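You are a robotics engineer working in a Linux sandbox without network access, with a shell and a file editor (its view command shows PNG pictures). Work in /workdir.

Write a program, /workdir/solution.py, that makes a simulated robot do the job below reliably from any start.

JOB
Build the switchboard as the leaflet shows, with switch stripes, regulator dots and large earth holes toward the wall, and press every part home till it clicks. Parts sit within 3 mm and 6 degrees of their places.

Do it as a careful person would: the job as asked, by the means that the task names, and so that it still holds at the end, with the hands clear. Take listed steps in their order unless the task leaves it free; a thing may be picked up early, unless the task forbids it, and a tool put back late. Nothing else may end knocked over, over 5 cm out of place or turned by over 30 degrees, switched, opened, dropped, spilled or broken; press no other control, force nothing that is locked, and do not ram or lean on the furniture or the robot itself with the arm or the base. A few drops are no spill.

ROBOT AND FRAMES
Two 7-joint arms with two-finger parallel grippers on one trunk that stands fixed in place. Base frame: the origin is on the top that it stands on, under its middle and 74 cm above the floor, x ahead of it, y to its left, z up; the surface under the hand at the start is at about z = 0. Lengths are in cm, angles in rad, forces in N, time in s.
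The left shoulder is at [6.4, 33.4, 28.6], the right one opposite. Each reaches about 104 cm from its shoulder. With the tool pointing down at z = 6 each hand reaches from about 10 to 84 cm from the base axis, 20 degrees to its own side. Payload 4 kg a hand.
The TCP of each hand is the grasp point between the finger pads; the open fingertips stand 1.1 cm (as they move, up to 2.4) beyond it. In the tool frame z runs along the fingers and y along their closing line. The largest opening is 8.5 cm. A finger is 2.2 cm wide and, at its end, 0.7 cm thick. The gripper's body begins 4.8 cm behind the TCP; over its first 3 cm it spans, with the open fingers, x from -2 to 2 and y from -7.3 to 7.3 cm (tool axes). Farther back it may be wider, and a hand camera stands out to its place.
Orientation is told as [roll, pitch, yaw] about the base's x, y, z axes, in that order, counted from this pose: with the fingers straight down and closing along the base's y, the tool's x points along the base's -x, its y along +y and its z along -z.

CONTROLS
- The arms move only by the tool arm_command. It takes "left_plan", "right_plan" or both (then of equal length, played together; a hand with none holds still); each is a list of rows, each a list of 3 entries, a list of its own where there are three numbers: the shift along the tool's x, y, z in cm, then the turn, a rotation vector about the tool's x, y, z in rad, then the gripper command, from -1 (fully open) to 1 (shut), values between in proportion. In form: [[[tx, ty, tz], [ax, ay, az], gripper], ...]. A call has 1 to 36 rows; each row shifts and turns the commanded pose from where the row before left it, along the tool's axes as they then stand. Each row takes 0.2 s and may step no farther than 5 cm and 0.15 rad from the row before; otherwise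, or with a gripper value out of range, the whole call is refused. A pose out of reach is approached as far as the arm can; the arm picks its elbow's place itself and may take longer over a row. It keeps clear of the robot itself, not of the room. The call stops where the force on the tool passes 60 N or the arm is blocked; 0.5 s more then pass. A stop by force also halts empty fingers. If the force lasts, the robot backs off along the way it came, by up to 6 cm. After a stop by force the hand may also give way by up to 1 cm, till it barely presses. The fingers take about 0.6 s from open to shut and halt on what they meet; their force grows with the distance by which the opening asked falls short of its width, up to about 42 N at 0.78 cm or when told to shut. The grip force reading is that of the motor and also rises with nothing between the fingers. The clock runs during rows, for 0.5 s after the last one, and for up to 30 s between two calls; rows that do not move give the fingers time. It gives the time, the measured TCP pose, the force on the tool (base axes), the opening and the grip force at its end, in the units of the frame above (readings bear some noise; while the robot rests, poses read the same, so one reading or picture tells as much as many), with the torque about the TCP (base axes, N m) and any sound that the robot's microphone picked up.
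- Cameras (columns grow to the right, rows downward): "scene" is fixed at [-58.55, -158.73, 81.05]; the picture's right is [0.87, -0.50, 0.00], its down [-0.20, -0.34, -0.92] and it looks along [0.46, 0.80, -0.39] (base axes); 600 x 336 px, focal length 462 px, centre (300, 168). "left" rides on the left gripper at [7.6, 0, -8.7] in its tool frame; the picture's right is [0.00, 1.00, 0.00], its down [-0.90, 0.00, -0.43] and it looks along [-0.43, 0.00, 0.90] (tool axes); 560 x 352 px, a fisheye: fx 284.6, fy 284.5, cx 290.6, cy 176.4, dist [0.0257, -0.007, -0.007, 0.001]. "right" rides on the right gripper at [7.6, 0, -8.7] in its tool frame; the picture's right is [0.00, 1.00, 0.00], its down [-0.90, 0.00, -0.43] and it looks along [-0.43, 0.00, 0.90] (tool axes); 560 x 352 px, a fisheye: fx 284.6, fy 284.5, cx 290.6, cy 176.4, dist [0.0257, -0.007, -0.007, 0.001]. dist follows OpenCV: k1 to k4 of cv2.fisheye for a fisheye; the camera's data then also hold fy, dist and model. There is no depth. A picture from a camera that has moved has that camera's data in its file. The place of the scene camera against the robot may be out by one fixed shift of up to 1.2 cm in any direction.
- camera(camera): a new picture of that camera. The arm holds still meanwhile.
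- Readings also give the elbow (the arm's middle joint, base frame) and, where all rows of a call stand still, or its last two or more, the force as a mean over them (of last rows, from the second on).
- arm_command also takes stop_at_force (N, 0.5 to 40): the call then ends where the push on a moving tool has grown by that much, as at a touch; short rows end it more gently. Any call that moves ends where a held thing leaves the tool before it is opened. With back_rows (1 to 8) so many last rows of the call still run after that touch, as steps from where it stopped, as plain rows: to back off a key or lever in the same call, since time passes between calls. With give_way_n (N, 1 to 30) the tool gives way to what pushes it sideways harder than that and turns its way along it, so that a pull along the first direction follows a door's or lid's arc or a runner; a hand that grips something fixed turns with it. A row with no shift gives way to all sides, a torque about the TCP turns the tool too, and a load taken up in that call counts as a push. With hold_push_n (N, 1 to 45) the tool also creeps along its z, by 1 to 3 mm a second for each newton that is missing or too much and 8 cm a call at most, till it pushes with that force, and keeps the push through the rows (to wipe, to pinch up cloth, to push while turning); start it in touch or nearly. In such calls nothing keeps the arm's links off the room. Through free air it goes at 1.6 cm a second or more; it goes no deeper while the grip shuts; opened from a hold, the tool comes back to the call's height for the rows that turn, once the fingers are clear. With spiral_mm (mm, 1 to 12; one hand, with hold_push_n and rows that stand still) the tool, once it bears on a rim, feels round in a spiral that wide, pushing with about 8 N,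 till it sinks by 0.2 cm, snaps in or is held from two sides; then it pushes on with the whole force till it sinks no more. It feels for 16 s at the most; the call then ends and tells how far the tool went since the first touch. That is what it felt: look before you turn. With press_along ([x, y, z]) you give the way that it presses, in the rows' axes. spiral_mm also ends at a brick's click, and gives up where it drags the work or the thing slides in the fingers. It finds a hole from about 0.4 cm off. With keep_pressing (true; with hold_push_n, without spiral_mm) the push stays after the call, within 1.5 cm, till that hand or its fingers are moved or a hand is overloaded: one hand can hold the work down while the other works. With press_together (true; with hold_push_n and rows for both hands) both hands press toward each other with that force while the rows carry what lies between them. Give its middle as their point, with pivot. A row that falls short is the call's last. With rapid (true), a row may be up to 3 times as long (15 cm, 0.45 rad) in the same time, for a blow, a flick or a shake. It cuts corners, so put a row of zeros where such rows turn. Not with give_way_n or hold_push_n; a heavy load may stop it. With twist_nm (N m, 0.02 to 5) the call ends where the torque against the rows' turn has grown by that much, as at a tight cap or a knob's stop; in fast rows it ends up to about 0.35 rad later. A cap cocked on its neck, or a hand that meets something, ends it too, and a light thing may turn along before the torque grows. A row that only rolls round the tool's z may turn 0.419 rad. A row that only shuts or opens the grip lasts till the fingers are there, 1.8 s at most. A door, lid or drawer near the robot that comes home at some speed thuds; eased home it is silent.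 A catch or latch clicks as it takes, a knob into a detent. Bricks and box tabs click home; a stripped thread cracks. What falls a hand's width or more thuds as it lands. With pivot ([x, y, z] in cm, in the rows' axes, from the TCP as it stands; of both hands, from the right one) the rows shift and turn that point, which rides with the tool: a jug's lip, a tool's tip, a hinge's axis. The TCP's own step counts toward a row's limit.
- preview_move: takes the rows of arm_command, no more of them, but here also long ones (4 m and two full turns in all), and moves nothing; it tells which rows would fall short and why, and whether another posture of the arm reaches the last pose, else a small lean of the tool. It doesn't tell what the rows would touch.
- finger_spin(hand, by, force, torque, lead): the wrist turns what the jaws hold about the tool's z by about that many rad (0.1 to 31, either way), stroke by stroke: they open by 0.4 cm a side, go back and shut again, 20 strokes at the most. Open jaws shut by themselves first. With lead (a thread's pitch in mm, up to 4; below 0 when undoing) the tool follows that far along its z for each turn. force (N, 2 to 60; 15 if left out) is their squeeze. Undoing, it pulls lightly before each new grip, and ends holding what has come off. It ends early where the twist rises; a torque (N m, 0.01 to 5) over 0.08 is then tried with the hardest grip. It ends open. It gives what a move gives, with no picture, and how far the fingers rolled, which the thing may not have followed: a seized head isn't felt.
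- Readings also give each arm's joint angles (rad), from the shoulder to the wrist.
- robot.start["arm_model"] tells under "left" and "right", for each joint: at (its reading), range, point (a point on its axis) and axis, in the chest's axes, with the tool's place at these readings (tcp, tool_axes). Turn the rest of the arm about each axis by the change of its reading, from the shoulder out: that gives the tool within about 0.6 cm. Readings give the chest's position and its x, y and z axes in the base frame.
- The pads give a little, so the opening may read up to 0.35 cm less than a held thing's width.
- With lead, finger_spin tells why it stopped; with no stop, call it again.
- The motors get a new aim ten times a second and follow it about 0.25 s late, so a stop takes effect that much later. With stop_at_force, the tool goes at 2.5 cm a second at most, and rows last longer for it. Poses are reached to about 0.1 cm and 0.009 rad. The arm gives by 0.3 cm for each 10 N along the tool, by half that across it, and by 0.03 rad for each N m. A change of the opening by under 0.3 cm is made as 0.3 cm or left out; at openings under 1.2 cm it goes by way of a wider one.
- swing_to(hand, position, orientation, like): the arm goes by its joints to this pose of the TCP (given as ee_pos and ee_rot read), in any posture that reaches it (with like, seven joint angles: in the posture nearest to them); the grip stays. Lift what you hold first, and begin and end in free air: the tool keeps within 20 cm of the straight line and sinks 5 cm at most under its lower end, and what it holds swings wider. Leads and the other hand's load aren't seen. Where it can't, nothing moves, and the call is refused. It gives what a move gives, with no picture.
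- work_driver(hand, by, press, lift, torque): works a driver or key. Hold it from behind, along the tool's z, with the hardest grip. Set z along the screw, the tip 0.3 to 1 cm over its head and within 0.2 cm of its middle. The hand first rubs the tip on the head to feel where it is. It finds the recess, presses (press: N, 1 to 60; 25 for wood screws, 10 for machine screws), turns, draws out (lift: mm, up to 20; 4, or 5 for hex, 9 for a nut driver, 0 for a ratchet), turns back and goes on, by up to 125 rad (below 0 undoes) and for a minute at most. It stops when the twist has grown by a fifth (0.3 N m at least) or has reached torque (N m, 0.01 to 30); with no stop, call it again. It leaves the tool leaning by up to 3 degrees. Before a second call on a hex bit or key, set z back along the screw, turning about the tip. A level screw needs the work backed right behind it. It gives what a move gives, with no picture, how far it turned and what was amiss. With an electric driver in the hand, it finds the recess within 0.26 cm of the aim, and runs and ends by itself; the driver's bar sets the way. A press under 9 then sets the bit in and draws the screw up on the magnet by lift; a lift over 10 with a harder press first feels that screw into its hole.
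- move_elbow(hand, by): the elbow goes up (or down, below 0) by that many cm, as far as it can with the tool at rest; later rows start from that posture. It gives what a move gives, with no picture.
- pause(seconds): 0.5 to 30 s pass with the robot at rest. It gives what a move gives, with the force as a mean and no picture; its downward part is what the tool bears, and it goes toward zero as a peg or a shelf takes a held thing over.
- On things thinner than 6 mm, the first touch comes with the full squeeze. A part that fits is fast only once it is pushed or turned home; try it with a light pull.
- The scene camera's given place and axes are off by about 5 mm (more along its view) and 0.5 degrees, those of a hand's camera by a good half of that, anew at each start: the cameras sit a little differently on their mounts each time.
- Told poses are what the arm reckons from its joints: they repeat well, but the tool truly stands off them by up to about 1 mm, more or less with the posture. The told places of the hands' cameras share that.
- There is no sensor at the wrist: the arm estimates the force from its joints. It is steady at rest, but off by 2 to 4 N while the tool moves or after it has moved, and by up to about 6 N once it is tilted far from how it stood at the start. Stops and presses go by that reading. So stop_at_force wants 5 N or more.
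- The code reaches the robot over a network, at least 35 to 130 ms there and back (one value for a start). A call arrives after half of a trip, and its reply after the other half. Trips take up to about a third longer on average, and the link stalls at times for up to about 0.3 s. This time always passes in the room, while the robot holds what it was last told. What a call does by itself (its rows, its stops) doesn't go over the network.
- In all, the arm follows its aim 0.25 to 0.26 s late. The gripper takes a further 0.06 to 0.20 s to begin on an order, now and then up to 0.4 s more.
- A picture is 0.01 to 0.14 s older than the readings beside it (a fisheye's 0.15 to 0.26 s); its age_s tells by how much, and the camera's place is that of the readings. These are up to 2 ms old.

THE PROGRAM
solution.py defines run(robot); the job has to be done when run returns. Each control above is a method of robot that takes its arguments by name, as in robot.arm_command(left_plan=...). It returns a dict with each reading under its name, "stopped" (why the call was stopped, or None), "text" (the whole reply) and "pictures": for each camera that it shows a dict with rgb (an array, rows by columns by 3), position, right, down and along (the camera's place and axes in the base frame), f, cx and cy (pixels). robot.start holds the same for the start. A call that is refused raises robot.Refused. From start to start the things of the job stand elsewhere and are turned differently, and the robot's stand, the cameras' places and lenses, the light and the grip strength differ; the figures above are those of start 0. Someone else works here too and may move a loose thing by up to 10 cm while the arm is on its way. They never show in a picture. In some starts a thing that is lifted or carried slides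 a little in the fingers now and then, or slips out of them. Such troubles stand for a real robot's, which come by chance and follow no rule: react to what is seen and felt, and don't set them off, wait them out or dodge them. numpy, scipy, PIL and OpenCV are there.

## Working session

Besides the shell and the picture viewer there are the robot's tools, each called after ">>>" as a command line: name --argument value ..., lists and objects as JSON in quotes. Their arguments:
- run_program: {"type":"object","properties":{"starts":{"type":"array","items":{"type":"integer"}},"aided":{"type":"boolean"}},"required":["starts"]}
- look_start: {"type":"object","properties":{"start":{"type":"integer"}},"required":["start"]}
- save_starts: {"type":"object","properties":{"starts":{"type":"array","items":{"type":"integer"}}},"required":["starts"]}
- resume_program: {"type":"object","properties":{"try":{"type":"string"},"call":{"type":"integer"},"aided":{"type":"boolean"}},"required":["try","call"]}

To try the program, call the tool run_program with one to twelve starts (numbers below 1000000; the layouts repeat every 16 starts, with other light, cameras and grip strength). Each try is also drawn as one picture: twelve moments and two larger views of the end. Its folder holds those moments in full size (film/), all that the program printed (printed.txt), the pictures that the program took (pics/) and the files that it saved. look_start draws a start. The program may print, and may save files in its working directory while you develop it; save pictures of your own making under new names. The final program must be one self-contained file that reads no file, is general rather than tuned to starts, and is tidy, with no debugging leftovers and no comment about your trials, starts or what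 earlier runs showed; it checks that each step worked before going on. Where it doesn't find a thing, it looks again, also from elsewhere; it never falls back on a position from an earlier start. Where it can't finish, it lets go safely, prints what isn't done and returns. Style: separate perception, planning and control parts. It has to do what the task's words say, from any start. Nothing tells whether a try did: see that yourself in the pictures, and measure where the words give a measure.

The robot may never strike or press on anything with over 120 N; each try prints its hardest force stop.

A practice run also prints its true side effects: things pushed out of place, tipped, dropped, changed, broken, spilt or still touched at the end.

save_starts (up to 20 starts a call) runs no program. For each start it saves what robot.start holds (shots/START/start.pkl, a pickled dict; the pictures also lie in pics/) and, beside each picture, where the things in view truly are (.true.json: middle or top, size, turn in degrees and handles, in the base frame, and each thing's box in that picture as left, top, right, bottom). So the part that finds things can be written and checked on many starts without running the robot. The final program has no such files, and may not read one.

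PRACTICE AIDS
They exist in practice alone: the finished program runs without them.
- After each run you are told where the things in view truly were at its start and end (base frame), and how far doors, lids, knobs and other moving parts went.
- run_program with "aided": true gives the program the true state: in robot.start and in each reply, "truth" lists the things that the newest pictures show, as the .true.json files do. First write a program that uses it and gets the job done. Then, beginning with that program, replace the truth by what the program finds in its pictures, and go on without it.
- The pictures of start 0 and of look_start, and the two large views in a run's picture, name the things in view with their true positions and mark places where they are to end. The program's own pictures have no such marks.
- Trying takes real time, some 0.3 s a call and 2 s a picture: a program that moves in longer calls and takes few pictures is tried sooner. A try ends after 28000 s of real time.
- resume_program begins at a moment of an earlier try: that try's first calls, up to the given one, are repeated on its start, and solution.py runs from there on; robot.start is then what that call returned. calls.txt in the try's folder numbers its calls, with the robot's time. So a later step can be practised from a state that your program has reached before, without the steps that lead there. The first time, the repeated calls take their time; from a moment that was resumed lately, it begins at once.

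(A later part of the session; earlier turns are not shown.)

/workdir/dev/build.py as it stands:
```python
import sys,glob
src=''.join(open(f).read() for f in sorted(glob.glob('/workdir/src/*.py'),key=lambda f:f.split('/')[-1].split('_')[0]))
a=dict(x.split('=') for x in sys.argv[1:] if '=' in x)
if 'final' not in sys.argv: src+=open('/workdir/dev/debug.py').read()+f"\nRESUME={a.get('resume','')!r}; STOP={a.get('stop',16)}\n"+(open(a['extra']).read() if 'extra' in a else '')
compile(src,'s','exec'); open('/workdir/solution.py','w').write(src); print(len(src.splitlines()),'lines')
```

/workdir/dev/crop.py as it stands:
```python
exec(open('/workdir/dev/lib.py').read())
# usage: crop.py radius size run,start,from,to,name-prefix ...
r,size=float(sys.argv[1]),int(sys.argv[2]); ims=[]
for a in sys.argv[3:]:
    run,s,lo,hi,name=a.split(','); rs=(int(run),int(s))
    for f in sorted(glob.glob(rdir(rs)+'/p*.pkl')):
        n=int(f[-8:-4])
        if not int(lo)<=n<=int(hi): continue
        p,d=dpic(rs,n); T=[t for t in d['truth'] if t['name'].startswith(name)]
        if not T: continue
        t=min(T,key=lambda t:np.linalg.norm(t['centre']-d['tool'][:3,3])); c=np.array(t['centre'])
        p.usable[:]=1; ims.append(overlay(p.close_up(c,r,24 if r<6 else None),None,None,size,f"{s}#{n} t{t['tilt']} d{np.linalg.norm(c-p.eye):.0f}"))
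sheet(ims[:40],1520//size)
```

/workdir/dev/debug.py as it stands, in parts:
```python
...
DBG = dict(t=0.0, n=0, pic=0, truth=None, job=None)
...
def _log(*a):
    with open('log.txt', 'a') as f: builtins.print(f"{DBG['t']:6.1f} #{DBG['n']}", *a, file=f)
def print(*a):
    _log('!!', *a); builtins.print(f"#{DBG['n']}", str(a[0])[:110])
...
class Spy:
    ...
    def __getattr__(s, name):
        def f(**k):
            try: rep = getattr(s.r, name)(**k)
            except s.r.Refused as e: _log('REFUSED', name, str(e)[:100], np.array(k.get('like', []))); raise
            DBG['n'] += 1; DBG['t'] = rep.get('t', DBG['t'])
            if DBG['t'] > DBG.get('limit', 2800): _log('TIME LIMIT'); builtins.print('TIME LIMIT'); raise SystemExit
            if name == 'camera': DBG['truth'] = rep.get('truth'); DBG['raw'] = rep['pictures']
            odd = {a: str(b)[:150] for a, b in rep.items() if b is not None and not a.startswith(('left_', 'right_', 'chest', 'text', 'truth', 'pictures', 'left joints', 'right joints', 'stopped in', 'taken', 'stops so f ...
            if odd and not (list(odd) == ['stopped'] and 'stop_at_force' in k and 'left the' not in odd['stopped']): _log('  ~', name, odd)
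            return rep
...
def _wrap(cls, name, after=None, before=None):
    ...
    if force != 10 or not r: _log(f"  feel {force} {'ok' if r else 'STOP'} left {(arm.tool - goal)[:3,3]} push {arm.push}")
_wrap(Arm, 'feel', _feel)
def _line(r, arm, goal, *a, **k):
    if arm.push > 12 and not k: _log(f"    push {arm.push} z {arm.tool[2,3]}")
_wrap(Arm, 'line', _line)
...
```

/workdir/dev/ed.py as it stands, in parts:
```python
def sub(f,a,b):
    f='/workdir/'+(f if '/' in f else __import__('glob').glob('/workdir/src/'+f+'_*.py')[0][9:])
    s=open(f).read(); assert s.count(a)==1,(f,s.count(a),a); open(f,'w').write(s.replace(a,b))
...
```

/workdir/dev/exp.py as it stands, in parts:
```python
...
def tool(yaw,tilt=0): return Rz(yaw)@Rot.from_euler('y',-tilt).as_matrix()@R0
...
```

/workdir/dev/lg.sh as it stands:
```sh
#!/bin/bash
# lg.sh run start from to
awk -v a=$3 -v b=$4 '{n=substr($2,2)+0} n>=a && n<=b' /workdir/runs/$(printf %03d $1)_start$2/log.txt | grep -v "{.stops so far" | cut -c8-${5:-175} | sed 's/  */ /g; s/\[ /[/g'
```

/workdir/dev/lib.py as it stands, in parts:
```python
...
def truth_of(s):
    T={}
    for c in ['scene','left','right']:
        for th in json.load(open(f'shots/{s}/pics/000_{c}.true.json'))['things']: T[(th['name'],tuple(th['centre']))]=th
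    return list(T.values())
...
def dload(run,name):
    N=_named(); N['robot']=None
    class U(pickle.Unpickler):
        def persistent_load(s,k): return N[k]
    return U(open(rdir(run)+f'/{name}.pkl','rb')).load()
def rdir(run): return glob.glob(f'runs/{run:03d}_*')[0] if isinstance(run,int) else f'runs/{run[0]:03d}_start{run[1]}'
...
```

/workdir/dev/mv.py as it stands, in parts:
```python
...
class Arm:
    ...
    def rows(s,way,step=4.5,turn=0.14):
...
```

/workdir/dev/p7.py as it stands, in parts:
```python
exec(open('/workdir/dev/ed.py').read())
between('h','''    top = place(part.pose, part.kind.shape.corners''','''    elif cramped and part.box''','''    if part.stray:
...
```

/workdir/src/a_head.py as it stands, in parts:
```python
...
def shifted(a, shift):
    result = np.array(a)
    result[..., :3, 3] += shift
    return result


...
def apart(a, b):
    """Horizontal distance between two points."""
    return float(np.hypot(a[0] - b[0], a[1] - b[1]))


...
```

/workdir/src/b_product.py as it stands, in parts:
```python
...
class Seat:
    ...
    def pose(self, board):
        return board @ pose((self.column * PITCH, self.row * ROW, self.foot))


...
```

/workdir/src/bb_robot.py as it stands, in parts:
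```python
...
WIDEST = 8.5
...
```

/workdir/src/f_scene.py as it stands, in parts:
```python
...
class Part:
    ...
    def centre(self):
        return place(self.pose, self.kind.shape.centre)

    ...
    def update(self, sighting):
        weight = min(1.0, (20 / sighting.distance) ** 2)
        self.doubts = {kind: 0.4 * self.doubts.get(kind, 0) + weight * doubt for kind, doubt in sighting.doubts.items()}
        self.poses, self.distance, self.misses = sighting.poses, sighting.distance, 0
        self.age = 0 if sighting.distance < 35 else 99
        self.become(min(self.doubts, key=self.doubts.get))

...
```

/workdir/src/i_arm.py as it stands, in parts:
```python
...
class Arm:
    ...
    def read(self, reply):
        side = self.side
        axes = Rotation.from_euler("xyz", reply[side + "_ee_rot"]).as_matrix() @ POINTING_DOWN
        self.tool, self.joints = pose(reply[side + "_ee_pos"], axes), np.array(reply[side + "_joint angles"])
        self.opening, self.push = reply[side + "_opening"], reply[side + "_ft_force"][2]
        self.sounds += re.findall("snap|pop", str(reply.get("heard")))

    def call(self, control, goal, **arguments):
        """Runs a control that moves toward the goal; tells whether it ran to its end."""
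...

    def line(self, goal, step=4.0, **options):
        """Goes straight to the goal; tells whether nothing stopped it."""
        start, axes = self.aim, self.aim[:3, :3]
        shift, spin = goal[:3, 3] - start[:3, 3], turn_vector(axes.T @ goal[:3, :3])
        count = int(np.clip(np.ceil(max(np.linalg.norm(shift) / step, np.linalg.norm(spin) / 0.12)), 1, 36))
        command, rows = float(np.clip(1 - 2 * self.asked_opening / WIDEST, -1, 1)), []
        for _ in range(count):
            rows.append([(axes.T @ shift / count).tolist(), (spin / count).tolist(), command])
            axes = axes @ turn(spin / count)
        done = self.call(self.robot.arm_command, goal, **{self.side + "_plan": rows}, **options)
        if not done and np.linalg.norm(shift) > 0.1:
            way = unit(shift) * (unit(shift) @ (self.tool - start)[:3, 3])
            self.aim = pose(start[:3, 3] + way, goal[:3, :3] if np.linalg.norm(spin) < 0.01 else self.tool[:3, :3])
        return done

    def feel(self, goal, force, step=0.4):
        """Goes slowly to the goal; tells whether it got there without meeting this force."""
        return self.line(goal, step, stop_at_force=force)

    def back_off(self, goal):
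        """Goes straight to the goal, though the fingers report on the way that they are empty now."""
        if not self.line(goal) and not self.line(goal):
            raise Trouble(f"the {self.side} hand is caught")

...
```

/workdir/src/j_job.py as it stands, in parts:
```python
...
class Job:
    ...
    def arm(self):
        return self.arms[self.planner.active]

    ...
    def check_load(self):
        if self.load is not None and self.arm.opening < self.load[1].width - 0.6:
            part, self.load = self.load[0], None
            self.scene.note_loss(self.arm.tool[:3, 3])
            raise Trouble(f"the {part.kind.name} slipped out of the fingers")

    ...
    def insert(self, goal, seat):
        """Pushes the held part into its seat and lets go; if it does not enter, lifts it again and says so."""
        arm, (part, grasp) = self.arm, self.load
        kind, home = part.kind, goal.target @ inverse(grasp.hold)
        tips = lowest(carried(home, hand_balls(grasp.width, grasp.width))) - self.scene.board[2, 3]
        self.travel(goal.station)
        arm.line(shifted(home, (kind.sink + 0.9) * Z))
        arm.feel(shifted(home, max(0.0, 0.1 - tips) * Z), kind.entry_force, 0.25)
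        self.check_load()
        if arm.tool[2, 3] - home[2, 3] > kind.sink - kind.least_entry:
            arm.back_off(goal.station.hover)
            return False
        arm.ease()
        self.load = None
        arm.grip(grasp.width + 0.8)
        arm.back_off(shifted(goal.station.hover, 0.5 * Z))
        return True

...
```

```bash
cd /workdir; cat dev/ed.py; ls runs/019_start31/s0[67]*.pkl runs/019_start33/s0[67]*.pkl; python - <<'E'
exec(open('/workdir/dev/ed.py').read())
sub('i','''        command, rows = float(np.clip(1 - 2 * self.asked_opening / WIDEST, -1, 1)), []
        for _ in range(count):
            rows.append([(axes.T @ shift / count).tolist(), (spin / count).tolist(), command])
''','''        rows = []
        for _ in range(count):
            rows.append(self.row(axes.T @ shift / count, spin / count))
''')
sub('i','''    def line(self, goal, step=4.0, **options):''','''    def row(self, shift=np.zeros(3), spin=np.zeros(3)):
        return [shift.tolist(), spin.tolist(), float(np.clip(1 - 2 * self.asked_opening / WIDEST, -1, 1))]

    def line(self, goal, step=4.0, **options):''')
sub('i','''    def back_off(self, goal):''','''    def seek(self, force):
        """Feels round for a hole under what the tool holds, and pushes that down into it."""
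        self.call(self.robot.arm_command, self.aim, **{self.side + "_plan": [self.row()] * 2},
                  hold_push_n=force, spiral_mm=3, press_along=(-self.aim[2, :3]).tolist())
        self.aim = self.tool

    def back_off(self, goal):''')
sub('j','''        arm.line(shifted(home, (kind.sink + 0.9) * Z))
        arm.feel(shifted(home, max(0.0, 0.1 - tips) * Z), kind.entry_force, 0.25)
        self.check_load()
''','''        arm.line(shifted(home, (kind.sink + 0.9) * Z))
        arm.feel(shifted(home, max(0.0, 0.1 - tips) * Z), kind.entry_force, 0.25)
        self.check_load()
        if kind.sink - kind.least_entry < arm.tool[2, 3] - home[2, 3] < kind.sink + 0.3:
            arm.seek(10)
            self.check_load()
''')
sub('/workdir/dev/debug.py','''_wrap(Arm, 'feel', _feel)''','''_wrap(Arm, 'feel', _feel)
_wrap(Arm, 'seek', lambda r, arm, f: _log('  seek', (arm.tool - DBG['seek'])[:3, 3], arm.push, DBG['text'][:0]), lambda arm, f: DBG.update(seek=arm.tool))
_wrap(Arm, 'back_off', lambda r, arm, g: np.linalg.norm((arm.tool - arm.aim)[:3, 3]) > 0.15 and _log('  OFF AIM', (arm.tool - arm.aim)[:3, 3]))''')
sub('/workdir/dev/debug.py','''DBG['n'] += 1; DBG['t']''','''DBG['text'] = rep.get('text', ''); DBG['n'] += 1; DBG['t']''')
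E
```

```text
def sub(f,a,b):
    f='/workdir/'+(f if '/' in f else __import__('glob').glob('/workdir/src/'+f+'_*.py')[0][9:])
    s=open(f).read(); assert s.count(a)==1,(f,s.count(a),a); open(f,'w').write(s.replace(a,b))
def between(f,a,b,new):
    f='/workdir/'+(f if '/' in f else __import__('glob').glob('/workdir/src/'+f+'_*.py')[0][9:])
    s=open(f).read(); assert s.count(a)==1,(f,s.count(a),a); i=s.index(a); j=s.index(b,i+len(a)) if b else len(s); open(f,'w').write(s[:i]+new+s[j:])
runs/019_start31/s0613.pkl
runs/019_start31/s0660.pkl
runs/019_start31/s0686.pkl
runs/019_start31/s0719.pkl
runs/019_start31/s0749.pkl
runs/019_start31/s0778.pkl
runs/019_start33/s0642.pkl
runs/019_start33/s0684.pkl
runs/019_start33/s0714.pkl
runs/019_start33/s0744.pkl
runs/019_start33/s0773.pklTraceback (most recent call last):
  File "<stdin>", line 30, in <module>
  File "<string>", line 3, in sub
FileNotFoundError: [Errno 2] No such file or directory: '/workdir//workdir/dev/debug.py'
```

```bash
cd /workdir; python - <<'E'
exec(open('/workdir/dev/ed.py').read())
sub('dev/debug.py','''_wrap(Arm, 'feel', _feel)''','''_wrap(Arm, 'feel', _feel)
_wrap(Arm, 'seek', lambda r, arm, f: _log('  seek', (arm.tool - DBG['seek'])[:3, 3], arm.push, DBG['text'][:0]), lambda arm, f: DBG.update(seek=arm.tool))
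_wrap(Arm, 'back_off', lambda r, arm, g: np.linalg.norm((arm.tool - arm.aim)[:3, 3]) > 0.15 and _log('  OFF AIM', (arm.tool - arm.aim)[:3, 3]))''')
sub('dev/debug.py','''DBG['n'] += 1; DBG['t']''','''DBG['text'] = rep.get('text', ''); DBG['n'] += 1; DBG['t']''')
E
python dev/build.py stop=15 resume=/workdir/runs/019_start31/s0686.pkl
```

```text
2592 lines
```

>>> resume_program --try "019_start31" --call 686 --aided true

```text
start 31: the program ran to its end; ended at 1246 s after 64 calls; force stops 0; side effects: none; picture: runs/020_start31/film.png
truly, at the start (base frame, cm): white switch module middle [20.5, 14.6, 1.1], turned -125.0 degrees; white switch module middle [19.0, -33.4, 1.1], turned 154.0 degrees; white switch module middle [32.1, 8.4, 1.1], turned -145.0 degrees; grey blank module middle [12.4, -11.6, 1.1], turned 76.0 degrees; white switch module middle [24.4, -5.4, 1.1], turned 137.0 degrees; white switch module middle [37.1, 0.6, 1.1], turned 137.0 degrees; regulator module middle [70.9, -65.2, 2.0], turned -17.0 degrees; outlet module middle [26.9, -45.8, 1.5], turned -28.0 degrees; red switch module middle [35.8, -34.4, 1.1], turned 60.0 degrees; indicator module middle [40.3, 19.2, 1.1], turned 37.0 degrees; grey blank module middle [29.7, -11.8, 1.1], turned -127.0 degrees; red switch module middle [14.9, -22.4, 1.1], turned -135.0 degrees; outlet module middle [47.2, -54.4, 1.5], turned -90.0 degrees; regulator grip middle [22.0, -13.9, 0.8], turned -179.0 degrees; orange lens middle [26.1, -30.3, 0.7], turned 41.0 degrees; switchboard cover middle [69.2, -41.0, 2.0], turned -59.0 degrees
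truly, at the end (base frame, cm): white switch module middle [51.1, -24.5, 5.3], turned -45.0 degrees; white switch module middle [43.0, -16.4, 4.9], turned -45.0 degrees; grey blank module middle [44.2, -28.2, 4.7], turned 135.0 degrees; white switch module middle [46.2, -19.6, 5.3], turned -45.0 degrees; white switch module middle [44.6, -18.0, 4.9], turned -45.0 degrees; regulator module middle [53.5, -27.0, 5.2], turned -45.0 degrees; outlet module middle [48.2, -32.3, 4.7], turned -45.0 degrees; red switch module middle [40.9, -24.9, 5.3], turned -45.0 degrees; indicator module middle [42.5, -26.6, 5.0], turned 135.0 degrees; grey blank module middle [47.8, -21.2, 4.7], turned -45.0 degrees; outlet module middle [38.4, -22.5, 4.7], turned -45.0 degrees; regulator grip middle [53.5, -27.0, 6.9], turned 64.0 degrees; orange lens middle [42.5, -26.6, 6.8], turned -1.0 degrees; switchboard cover middle [69.2, -41.0, 2.0], turned -59.0 degrees; switchboard leaflet middle [71.3, -8.7, 13.3], turned -44.0 degrees; cover rest middle [69.2, -41.0, 0.8], turned -59.0 degrees
```

```bash
cd /workdir; bash dev/lg.sh 20 31 680 760 260 | grep -v "^$" | cut -c1-260; python - <<'E'
exec(open('/workdir/dev/lib.py').read())
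for run in (19,20):
  for f in sorted(glob.glob(rdir((run,31))+'/p0[67]*.pkl'))[::7]:
    d=dload((run,31),f[-9:-4]); print(run,f[-9:-4],[t['centre'][2] for t in d['truth'] if 'switch module' in t['name']])
E
```

```text
#686 === seat 13 lens
#697 take l lens at [26.07 -30.38 0.65] up 1.00 tilt 0 w 1.7/3.0 cost 18 doubt 0.0 -> seat 0 | true orange lens d=[0.03 0.08 0.05] yaw 41.0 tilt 0
#703 hold fit 0.41 d [0. 0.02 0.07] rot [-0. -0. 0.] | true orange lens d=[0.08 0. 0.12] yaw -1.0 tilt 0
#706 feel 6 STOP left [0.01 0.03 0.5 ] push 1.2
#707 ~ arm_command {'stopped': 'stopped in row 2 (left hand): it sank and bears again, or is held from two sides; the commanded pose is now the measured one', 'the left tool went since the first touch': '[0.0, 0.05, -0.5]', 'heard': 'snap'}
#707 seek [0.04 0.06 -0.5 ] 1.5 
#713 feel 22 ok left [-0.02 -0.02 0.67] push 10.7
#717 seated True | true orange lens d=[0.05 0.08 0.05] yaw -1.0 tilt 0
#717 === seat 14 regulator grip
#726 take r regulator grip at [21.9 -13.84 0.77] up 1.00 tilt 0 w 2.6/3.9 cost 18 doubt 0.0 -> seat 0 | true regulator g d=[0.1 -0.06 0.03] yaw -179.0 tilt 0
#733 hold fit 0.42 d [0. -0.03 0.06] rot [0. -0. 0.] | true regulator g d=[-0.01 -0.12 0.01] yaw 64.0 tilt 0
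#736 feel 6 STOP left [0. 0.05 0.14] push 1.3
#742 feel 22 ok left [0.03 0.02 0.82] push 14.5
#743 push 20.2 z 10.21
#744 push 25.5 z 10.2
#745 push 31.5 z 10.18
#746 ~ arm_command {'heard': 'snap'}
#746 push 34.7 z 10.08
#750 seated True | true regulator g d=[-0.05 -0.08 0.05] yaw 64.0 tilt 0
#750 cpu 3
19 p0613 [4.9, 4.9, 4.9, 4.9, 4.9, 4.9, 1.1]
19 p0672 [4.9, 4.9, 4.9, 4.9, 4.9, 4.9, 4.9]
19 p0729 [4.9, 4.9, 4.9, 4.9, 4.9, 4.9, 4.9]
19 p0781 [4.9, 4.9, 4.9, 4.9, 4.9, 4.9, 4.9]
20 p0693 [5.3, 4.9, 1.4, 5.3, 4.9, 5.3, 1.1]
```

```bash
cd /workdir; bash dev/lg.sh 18 20 325 425 210 | grep -v " view " | cut -c1-230; echo; bash dev/lg.sh 18 22 0 420 200 | grep -E "DROP|survey|lose|STRAY|!!|take" | cut -c1-200 | head -40
```

```text
#325 hold fit 0.80 d [-0. 0.08 0.1 ] rot [0. 1. 0.] | true white switc d=[-0.03 0.15 0.05] yaw -135.0 tilt 0
#331 DROP 4 white switch 0.03 [('white sw', [1.1, 3.3, 5.9], 27)]
#331 !! Trying again, since dropped.
#332 === seat 4 white switch
#344 STRAY white switch 4 views at [46.03 24.66 5.2 ]: (array([47.57, 21.3 , 5.37]), 'tilt', 10, np.float64(1.13), '| true white switc d=[0.13 0.1 0.53] yaw -135.0 tilt 27')
#349 take l white switch at [47.57 21.3 5.37] up 0.99 tilt 0 w 4.5/5.8 cost 113 doubt 0.0 -> [40.22 46.53] -1 | true white switc d=[0.13 0.1 0.53] yaw -135.0 tilt 27
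#351 ~ arm_command {'stopped': 'stopped in row 1 (left hand): the force on the tool passed its limit at 93 N (the readings are from after the stop); the commanded pose is now the mea'}
#353 !! Trying again, since the fingers did not get the white switch.
#354 === seat 4 white switch
#366 take l white switch at [47.57 21.3 5.37] up 0.99 tilt 0 w 4.5/5.8 cost 113 doubt 0.0 -> [40.22 46.53] 1 | true white switc d=[0.13 0.1 0.53] yaw -135.0 tilt 27
#368 ~ arm_command {'stopped': 'stopped in row 1 (left hand): the force on the tool passed its limit at 72 N (the readings are from after the stop); the commanded pose is now the mea'}
#368 push 20.7 z 10.38
#370 !! Trying again, since the fingers did not get the white switch.
#371 === seat 4 white switch
#382 lose white switch [47.57 21.3 5.37]
#391 take r white switch at [37.55 35.09 1.14] up 0.07 tilt -28 w 4.5/5.8 cost 109 doubt 24.6 -> [15.71 20.08] 58 | true white switc d=[-0.05 0.01 -0.04] yaw 172.0 tilt 86
#398 hold fit 0.87 d [0.1 -0. -0.03] rot [0.1 -0.5 -0.1] | true white switc d=[-0.13 -0.02 -0.06] yaw -180.0 tilt 0
#400 feel 6 ok left [0.02 0.03 0.23] push 6.2
#416 STRAY white switch 4 views at [46.03 24.66 5.2 ]: (array([47.43, 20.86, 5.41]), 'tilt', 43, np.float64(1.03), '| true white switc d=[0.37 0.44 0.59] yaw -135.0 tilt 28')

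#38 survey 16 parts; spare {'blank': 1, 'regulator': -1} clutter []
#72 survey 16 parts; spare {'white switch': 1, 'regulator': -1} clutter []
#102 survey 17 parts; spare {'white switch': 1, 'blank': 1, 'regulator': -1} clutter []
#115 take l white switch at [42.14 45.17 1.13] up 0.07 tilt -28 w 4.5/5.8 cost 76 doubt 19.3 -> [40.22 57.64] 58 | true white switc d=[-0.04 0.03 -0.03] yaw 87.0 tilt 86
#126 survey 17 parts; spare {'white switch': 1, 'blank': 1, 'regulator': -1} clutter []
#131 take l white switch at [40.21 57.49 1.76] up 1.00 tilt 0 w 4.5/5.8 cost 10 doubt 25.3 -> seat 0 | true white switc d=[-0.01 0.01 -0.06] yaw 120.0 tilt 0
#143 DROP 0 white switch 0.54 [('white sw', [-26.6, 2.9, 1.1], 86), ('white sw', [-22.4, 0.4, 1.1], 86)]
#143 !! Trying again, since dropped.
#156 STRAY regulator 4 views at [45.95 24.76 5.2 ]: None
#168 STRAY regulator 4 views at [29.48 2.86 0.72]: None
#183 survey 17 parts; spare {'blank': 2, 'regulator': -1} clutter []
#188 take l white switch at [67.08 40.64 1.13] up 0.07 tilt -28 w 4.5/5.8 cost 55 doubt 19.5 -> [37.29 52.03] 58 | true white switc d=[0.02 0.06 -0.03] yaw 17.0 tilt 86
#199 survey 17 parts; spare {'white switch': 1, 'blank': 1, 'regulator': -1} clutter []
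#204 take l white switch at [37.22 52.07 1.75] up 1.00 tilt 0 w 4.5/5.8 cost 6 doubt 30.8 -> seat 0 | true white switc d=[0.08 -0.07 -0.05] yaw -30.0 tilt 0
#231 survey 16 parts; spare {'white switch': 1, 'blank': 1, 'regulator': -1} clutter []
#239 take l white switch at [62.41 39.62 1.09] up 0.07 tilt -28 w 4.5/5.8 cost 73 doubt 32.6 -> [44.34 50.5 ] 58 | true white switc d=[-0.01 -0.02 0.01] yaw 171.0 tilt 86
#250 survey 16 parts; spare {'white switch': 1, 'indicator': 1, 'regulator': -1} clutter []
#255 take l white switch at [44.37 50.55 1.76] up 1.00 tilt 0 w 4.5/5.8 cost 12 doubt 34.6 -> seat 0 | true white switc d=[-0.07 0.05 -0.06] yaw 120.0 tilt 0
#281 survey 15 parts; spare {'white switch': 1, 'indicator': 1, 'regulator': -1} clutter []
#290 take l white switch at [54.62 42.5 1.1 ] up 0.07 tilt -28 w 4.5/5.8 cost 78 doubt 40.6 -> [38.58 44.94] 58 | true white switc d=[-0.02 -0. 0. ] yaw 60.0 tilt 86
#301 survey 15 parts; spare {'white switch': 1, 'indicator': 1, 'regulator': -1} clutter []
#306 take l white switch at [38.57 44.93 1.75] up 1.00 tilt 0 w 4.5/5.8 cost 13 doubt 37.5 -> seat 0 | true white switc d=[0.03 -0.03 -0.05] yaw 90.0 tilt 0
#318 DROP 2 white switch 0.17 [('white sw', [-3.7, 3.2, 6.3], 8)]
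#318 !! Trying again, since dropped.
#331 STRAY regulator 4 views at [45.95 24.76 5.2 ]: None
#343 STRAY regulator 4 views at [29.48 2.86 0.72]: None
#359 survey 14 parts; spare {'indicator': 1, 'regulator': -1} clutter []
#367 take l white switch at [30.94 31.09 1.06] up 0.07 tilt -10 w 4.5/5.8 cost 87 doubt 11.1 -> [40.04 44.09] -10 | true indicator m d=[-0.04 0.11 0.04] yaw -48.0 tilt 86
#371 !! Trying again, since the fingers did not get the white switch.
#372 survey 14 parts; spare {'indicator': 1, 'regulator': -1} clutter []
#375 lose white switch [30.94 31.09 1.06]
#379 take l white switch at [24.04 28.75 1.06] up 0.07 tilt 28 w 4.5/5.8 cost 86 doubt 12.2 -> [39.43 43.48] 28 | true indicator m d=[-0.14 0.05 0.04] yaw -49.0 tilt 86
#402 STRAY regulator 4 views at [30.94 31.09 2. ]: None
#414 STRAY regulator 4 views at [45.95 24.76 5.2 ]: None
```

```bash
cd /workdir; python - <<'E'
exec(open('/workdir/dev/lib.py').read())
run=(18,22); last=None
for f in sorted(glob.glob(rdir(run)+'/p0*.pkl'))[:60]:
    d=dload(run,f[-9:-4]); P=[p for p in d['parts'] if apart(p.centre,(19.7,36.7))<6]
    s=[(p.kind.name,p.centre.round(1).tolist(),round(p.pose[2,2],2),round(p.distance)) for p in P]
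    if s!=last: print(f[-9:-4],s)
    last=s
E
python dev/crop.py 5 200 "18,22,0,130,regulator mod"
```

```text
p0004 []
p0032 [('white switch', [20.6, 37.5, 1.7], np.float64(1.0), 37)]
p0102 [('white switch', [20.6, 37.5, 1.7], np.float64(1.0), 37), ('blank', [18.9, 35.9, 1.4], np.float64(1.0), 52)]Traceback (most recent call last):
  File "<stdin>", line 5, in <module>
OverflowError: cannot convert float infinity to integer
```

View /workdir/v/a.png

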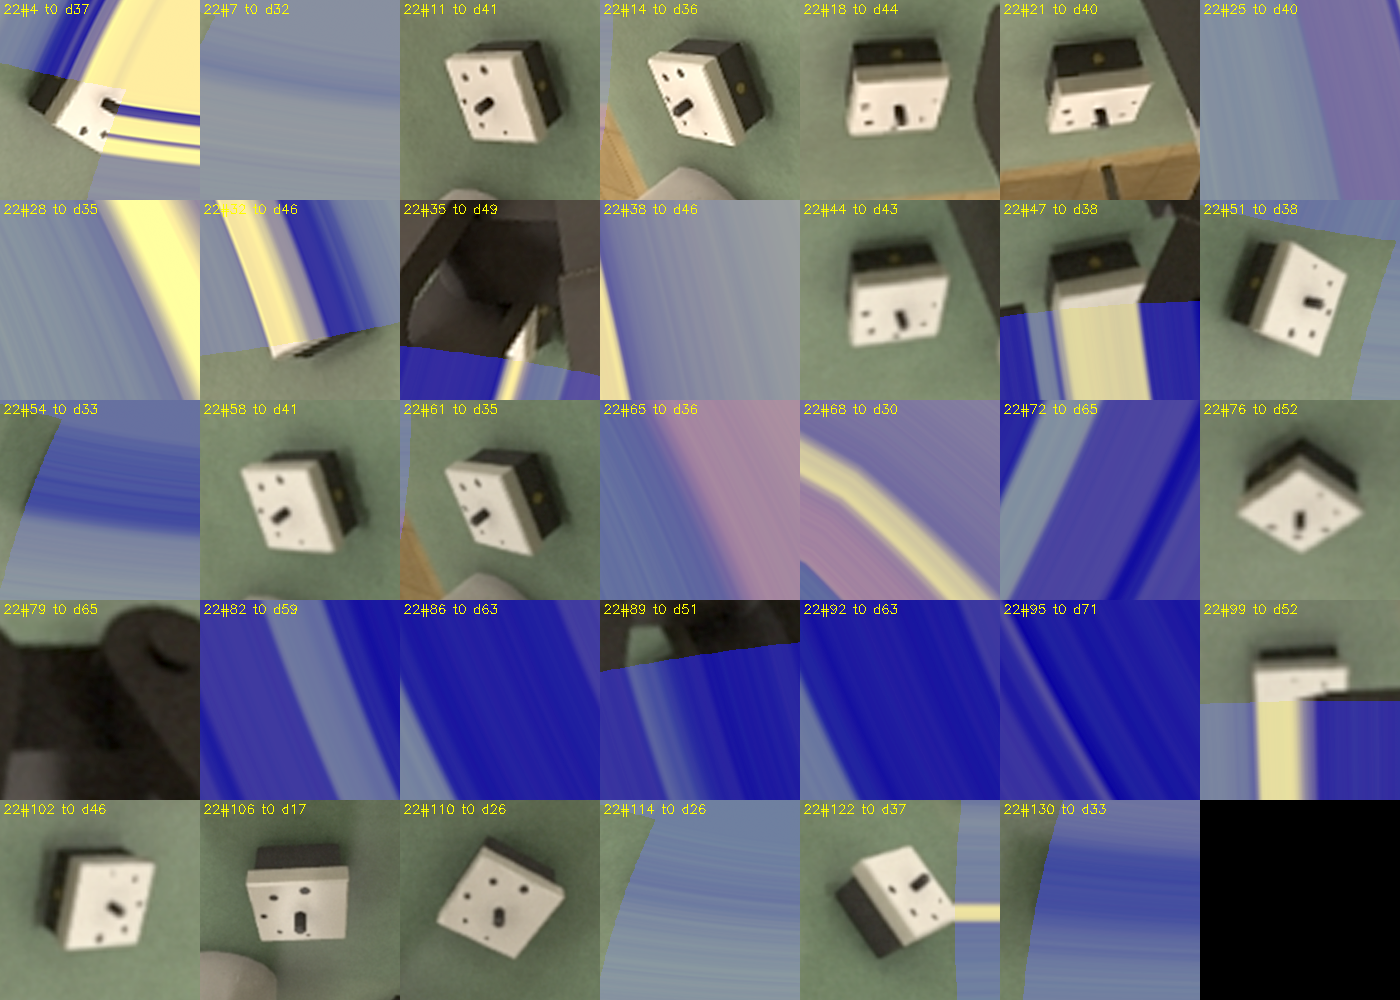

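```bash
cd /workdir; python - <<'E'
exec(open('/workdir/dev/lib.py').read())
for s in range(16):
    T=truth_of(s); c=[t for t in T if t['name']=='switchboard cover']; r=[t for t in T if t['name']=='cover rest']
    if c and r: print(s,np.array(r[0]['centre'])-c[0]['centre'],r[0]['yaw']-c[0]['yaw'],r[0]['size'],end=' | ')
print()
print({t['name']:t['size'] for s in range(4) for t in truth_of(s) if 'module' not in t['name']})
E
for s in 16 17 20 25 26 27 21 24; do echo "-- $s"; grep -E "DROP|!!|STRAY" runs/018_start$s/log.txt | sed -E 's/^ *[0-9.]+ //; s/ +/ /g; s/Trying again, since//; s/np.float64//; s/views at//' | grep -v "since dropped\|!! dropped" | awk '/DROP/{b=""} {b=b"\n"$0} END{print b}' | head -6 | cut -c1-200; done
```

```text
{'regulator grip': [2.7, 2.7, 1.6], 'orange lens': [1.7, 1.7, 1.4], 'switchboard cover': [22.8, 16.4, 0.7]}
-- 16

#737 DROP 13 lens 0.97 [('orange l', [34.4, 3.7, 0.7], 0)]
#737 !!  dropped.
#750 STRAY lens 4  [ 36.79 -49.71 0.85]: (array([ 34.1 , -53.14, 0.63]), 'tilt', 5, (3.07), '| true orange lens d=[0. 0.04 0.07] yaw 150.0 tilt 0')
#762 STRAY lens 4  [ 34.1 -53.14 0.63]: (array([ 34.09, -53.07, 0.72]), 'tilt', 2, (3.17), '| true orange lens d=[ 0.01 -0.03 -0.02] yaw 150.0 tilt 0')
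#762 !!  no hand could take a lens.
-- 17

#384 DROP 4 white switch 0.86 [('white sw', [36.4, -2.9, 1.1], 86)]
#384 !!  dropped.
#397 STRAY white switch 4  [ 62.86 -40.8 0.74]: (array([ 62.47, -44.99, 1.15]), 'tilt', 84, (2.53), '| true white switc d=[ 0.03 0.09 -0.05] yaw -125.0 tilt 86')
#474 STRAY white switch 4  [ 62.47 -44.99 1.15]: (array([ 62.47, -45.01, 1.09]), 'tilt', 84, (2.91), '| true white switc d=[0.03 0.11 0.01] yaw -125.0 tilt 86')
#474 !!  no hand could take a white switch.
-- 20

#940 DROP 13 lens 0.83 [('orange l', [31.7, 11.5, 0.7], 180)]
#940 !!  dropped.
#953 STRAY lens 4  [32.24 0.74 0.8 ]: (array([31.44, -5.88, 0.82]), 'tilt', 178, (4.49), '| true orange lens d=[-0.04 0.08 -0.12] yaw 59.0 tilt 180')
#965 STRAY lens 4  [31.44 -5.88 0.82]: (array([31.57, -5.88, 0.88]), 'tilt', 167, (2.78), '| true orange lens d=[-0.17 0.08 -0.18] yaw 59.0 tilt 180')
#965 !!  no hand could take a lens.
-- 25

#766 DROP 12 outlet 0.66 [('outlet m', [-7.8, 16.6, 1.5], 180)]
#766 !!  dropped.
#779 STRAY outlet 4  [ 48.88 -13.44 2. ]: None
#791 STRAY outlet 4  [ 42.36 -21.24 5.2 ]: None
#803 STRAY outlet 4  [ 64.15 -37.03 0.85]: None
-- 26

#841 DROP 15 cover 0.67 [('switchbo', [5.2, -0.1, 6.1], 5)]
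#841 !!  dropped.
#856 STRAY cover 4  [ 31.85 -38.87 5.2 ]: (array([ 28.57, -35.6 , 5.98]), 'tilt', 5, (1.86), '| true switchboard d=[-0.07 0.1 0.12] yaw -46.0 tilt 5')
#868 STRAY cover 4  [ 28.57 -35.6 5.98]: (array([ 28.53, -35.5 , 6.03]), 'tilt', 5, (3.0), '| true switchboard d=[-0.03 -0. 0.07] yaw -46.0 tilt 5')
#868 !!  no hand could take a cover.
-- 27

#797 DROP 14 regulator grip 0.13 [('regulato', [6.8, 3.9, 7.0], 0)]
#797 !!  dropped.
#810 STRAY regulator grip 4  [ 46.03 -24.75 5.2 ]: (array([ 47.58, -26.38, 5.77]), 'tilt', 127, (0.41), '| true red switch d=[-1.78 -3.42 -0.87] yaw -45.0 tilt 0')
#822 STRAY regulator grip 4  [ 47.58 -26.38 5.77]: None
#822 !!  no hand could take a regulator grip.
-- 21

#866 DROP 13 lens 0.78 [('orange l', [13.1, 1.2, 1.9], 0)]
#866 !!  dropped.
#879 STRAY lens 4  [36.97 14.76 2. ]: (array([36.99, 14.55, 1.81]), 'tilt', 180, (3.63), '| true orange lens d=[0.11 0.15 0.09] yaw -71.0 tilt 0')
#952 !!  the lens does not go into its place.
#981 !!  the lens does not go into its place.
-- 24

#929 DROP 14 regulator grip 0.63 [('regulato', [-0.0, 11.8, 0.8], 180)]
#929 !!  dropped.
#974 !!  the regulator grip does not go into its place.
#1003 !!  the regulator grip does not go into its place.
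#1032 !!  the regulator grip does not go into its place.
```

```bash
cd /workdir; python - <<'E'
exec(open('/workdir/dev/lib.py').read())
for s in range(28,40):
    for f in sorted(glob.glob(rdir((19,s))+'/p0*.pkl'))[::-1]:
        T=dload((19,s),f[-9:-4])['truth']; r=[t for t in T if t['name']=='cover rest']
        if r: break
    c=[t for t in truth_of(s%16) if t['name']=='switchboard cover']
    print(s,r and (np.array(r[0]['centre'])-c[0]['centre'],r[0]['yaw']-c[0]['yaw'],r[0]['size']),end=' | ')
E
bash dev/lg.sh 18 27 797 900 200 | grep -v " view " | cut -c1-200 | head -20;  python dev/crop.py 6 230 "18,27,797,812,regulator grip" "18,25,766,830,outlet"
```

```text
28 (array([ 0. ,  0. , -1.2]), 0.0, [16.2, 14.0, 1.6]) | 29 (array([ 0. ,  0. , -1.2]), 0.0, [16.2, 14.0, 1.6]) | 30 [] | 31 (array([ 0. ,  0. , -1.2]), 0.0, [16.2, 14.0, 1.6]) | 32 (array([ 0. ,  0. , -1.2]), 0.0, [16.2, 14.0, 1.6]) | 33 (array([ 0. ,  0. , -1.2]), 0.0, [16.2, 14.0, 1.6]) | 34 [] | 35 (array([-0.1,  0. , -1.2]), 0.0, [16.2, 14.0, 1.6]) | 36 (array([ 0. ,  0. , -1.2]), 0.0, [16.2, 14.0, 1.6]) | 37 [] | 38 [] | 39 [] | #797 DROP 14 regulator grip 0.13 [('regulato', [6.8, 3.9, 7.0], 0)]
#797 !! Trying again, since dropped.
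#798 === seat 14 regulator grip
#810 STRAY regulator grip 4 views at [46.03 -24.75 5.2 ]: (array([47.58, -26.38, 5.77]), 'tilt', 127, np.float64(0.41), '| true red switch d=[-1.78 -3.42 -0.87] yaw -45.0 tilt 0')
#822 STRAY regulator grip 4 views at [47.58 -26.38 5.77]: None
#822 !! Trying again, since no hand could take a regulator grip.
#823 === seat 14 regulator grip
#853 survey 1 parts; spare {'regulator grip': -1} clutter []
```

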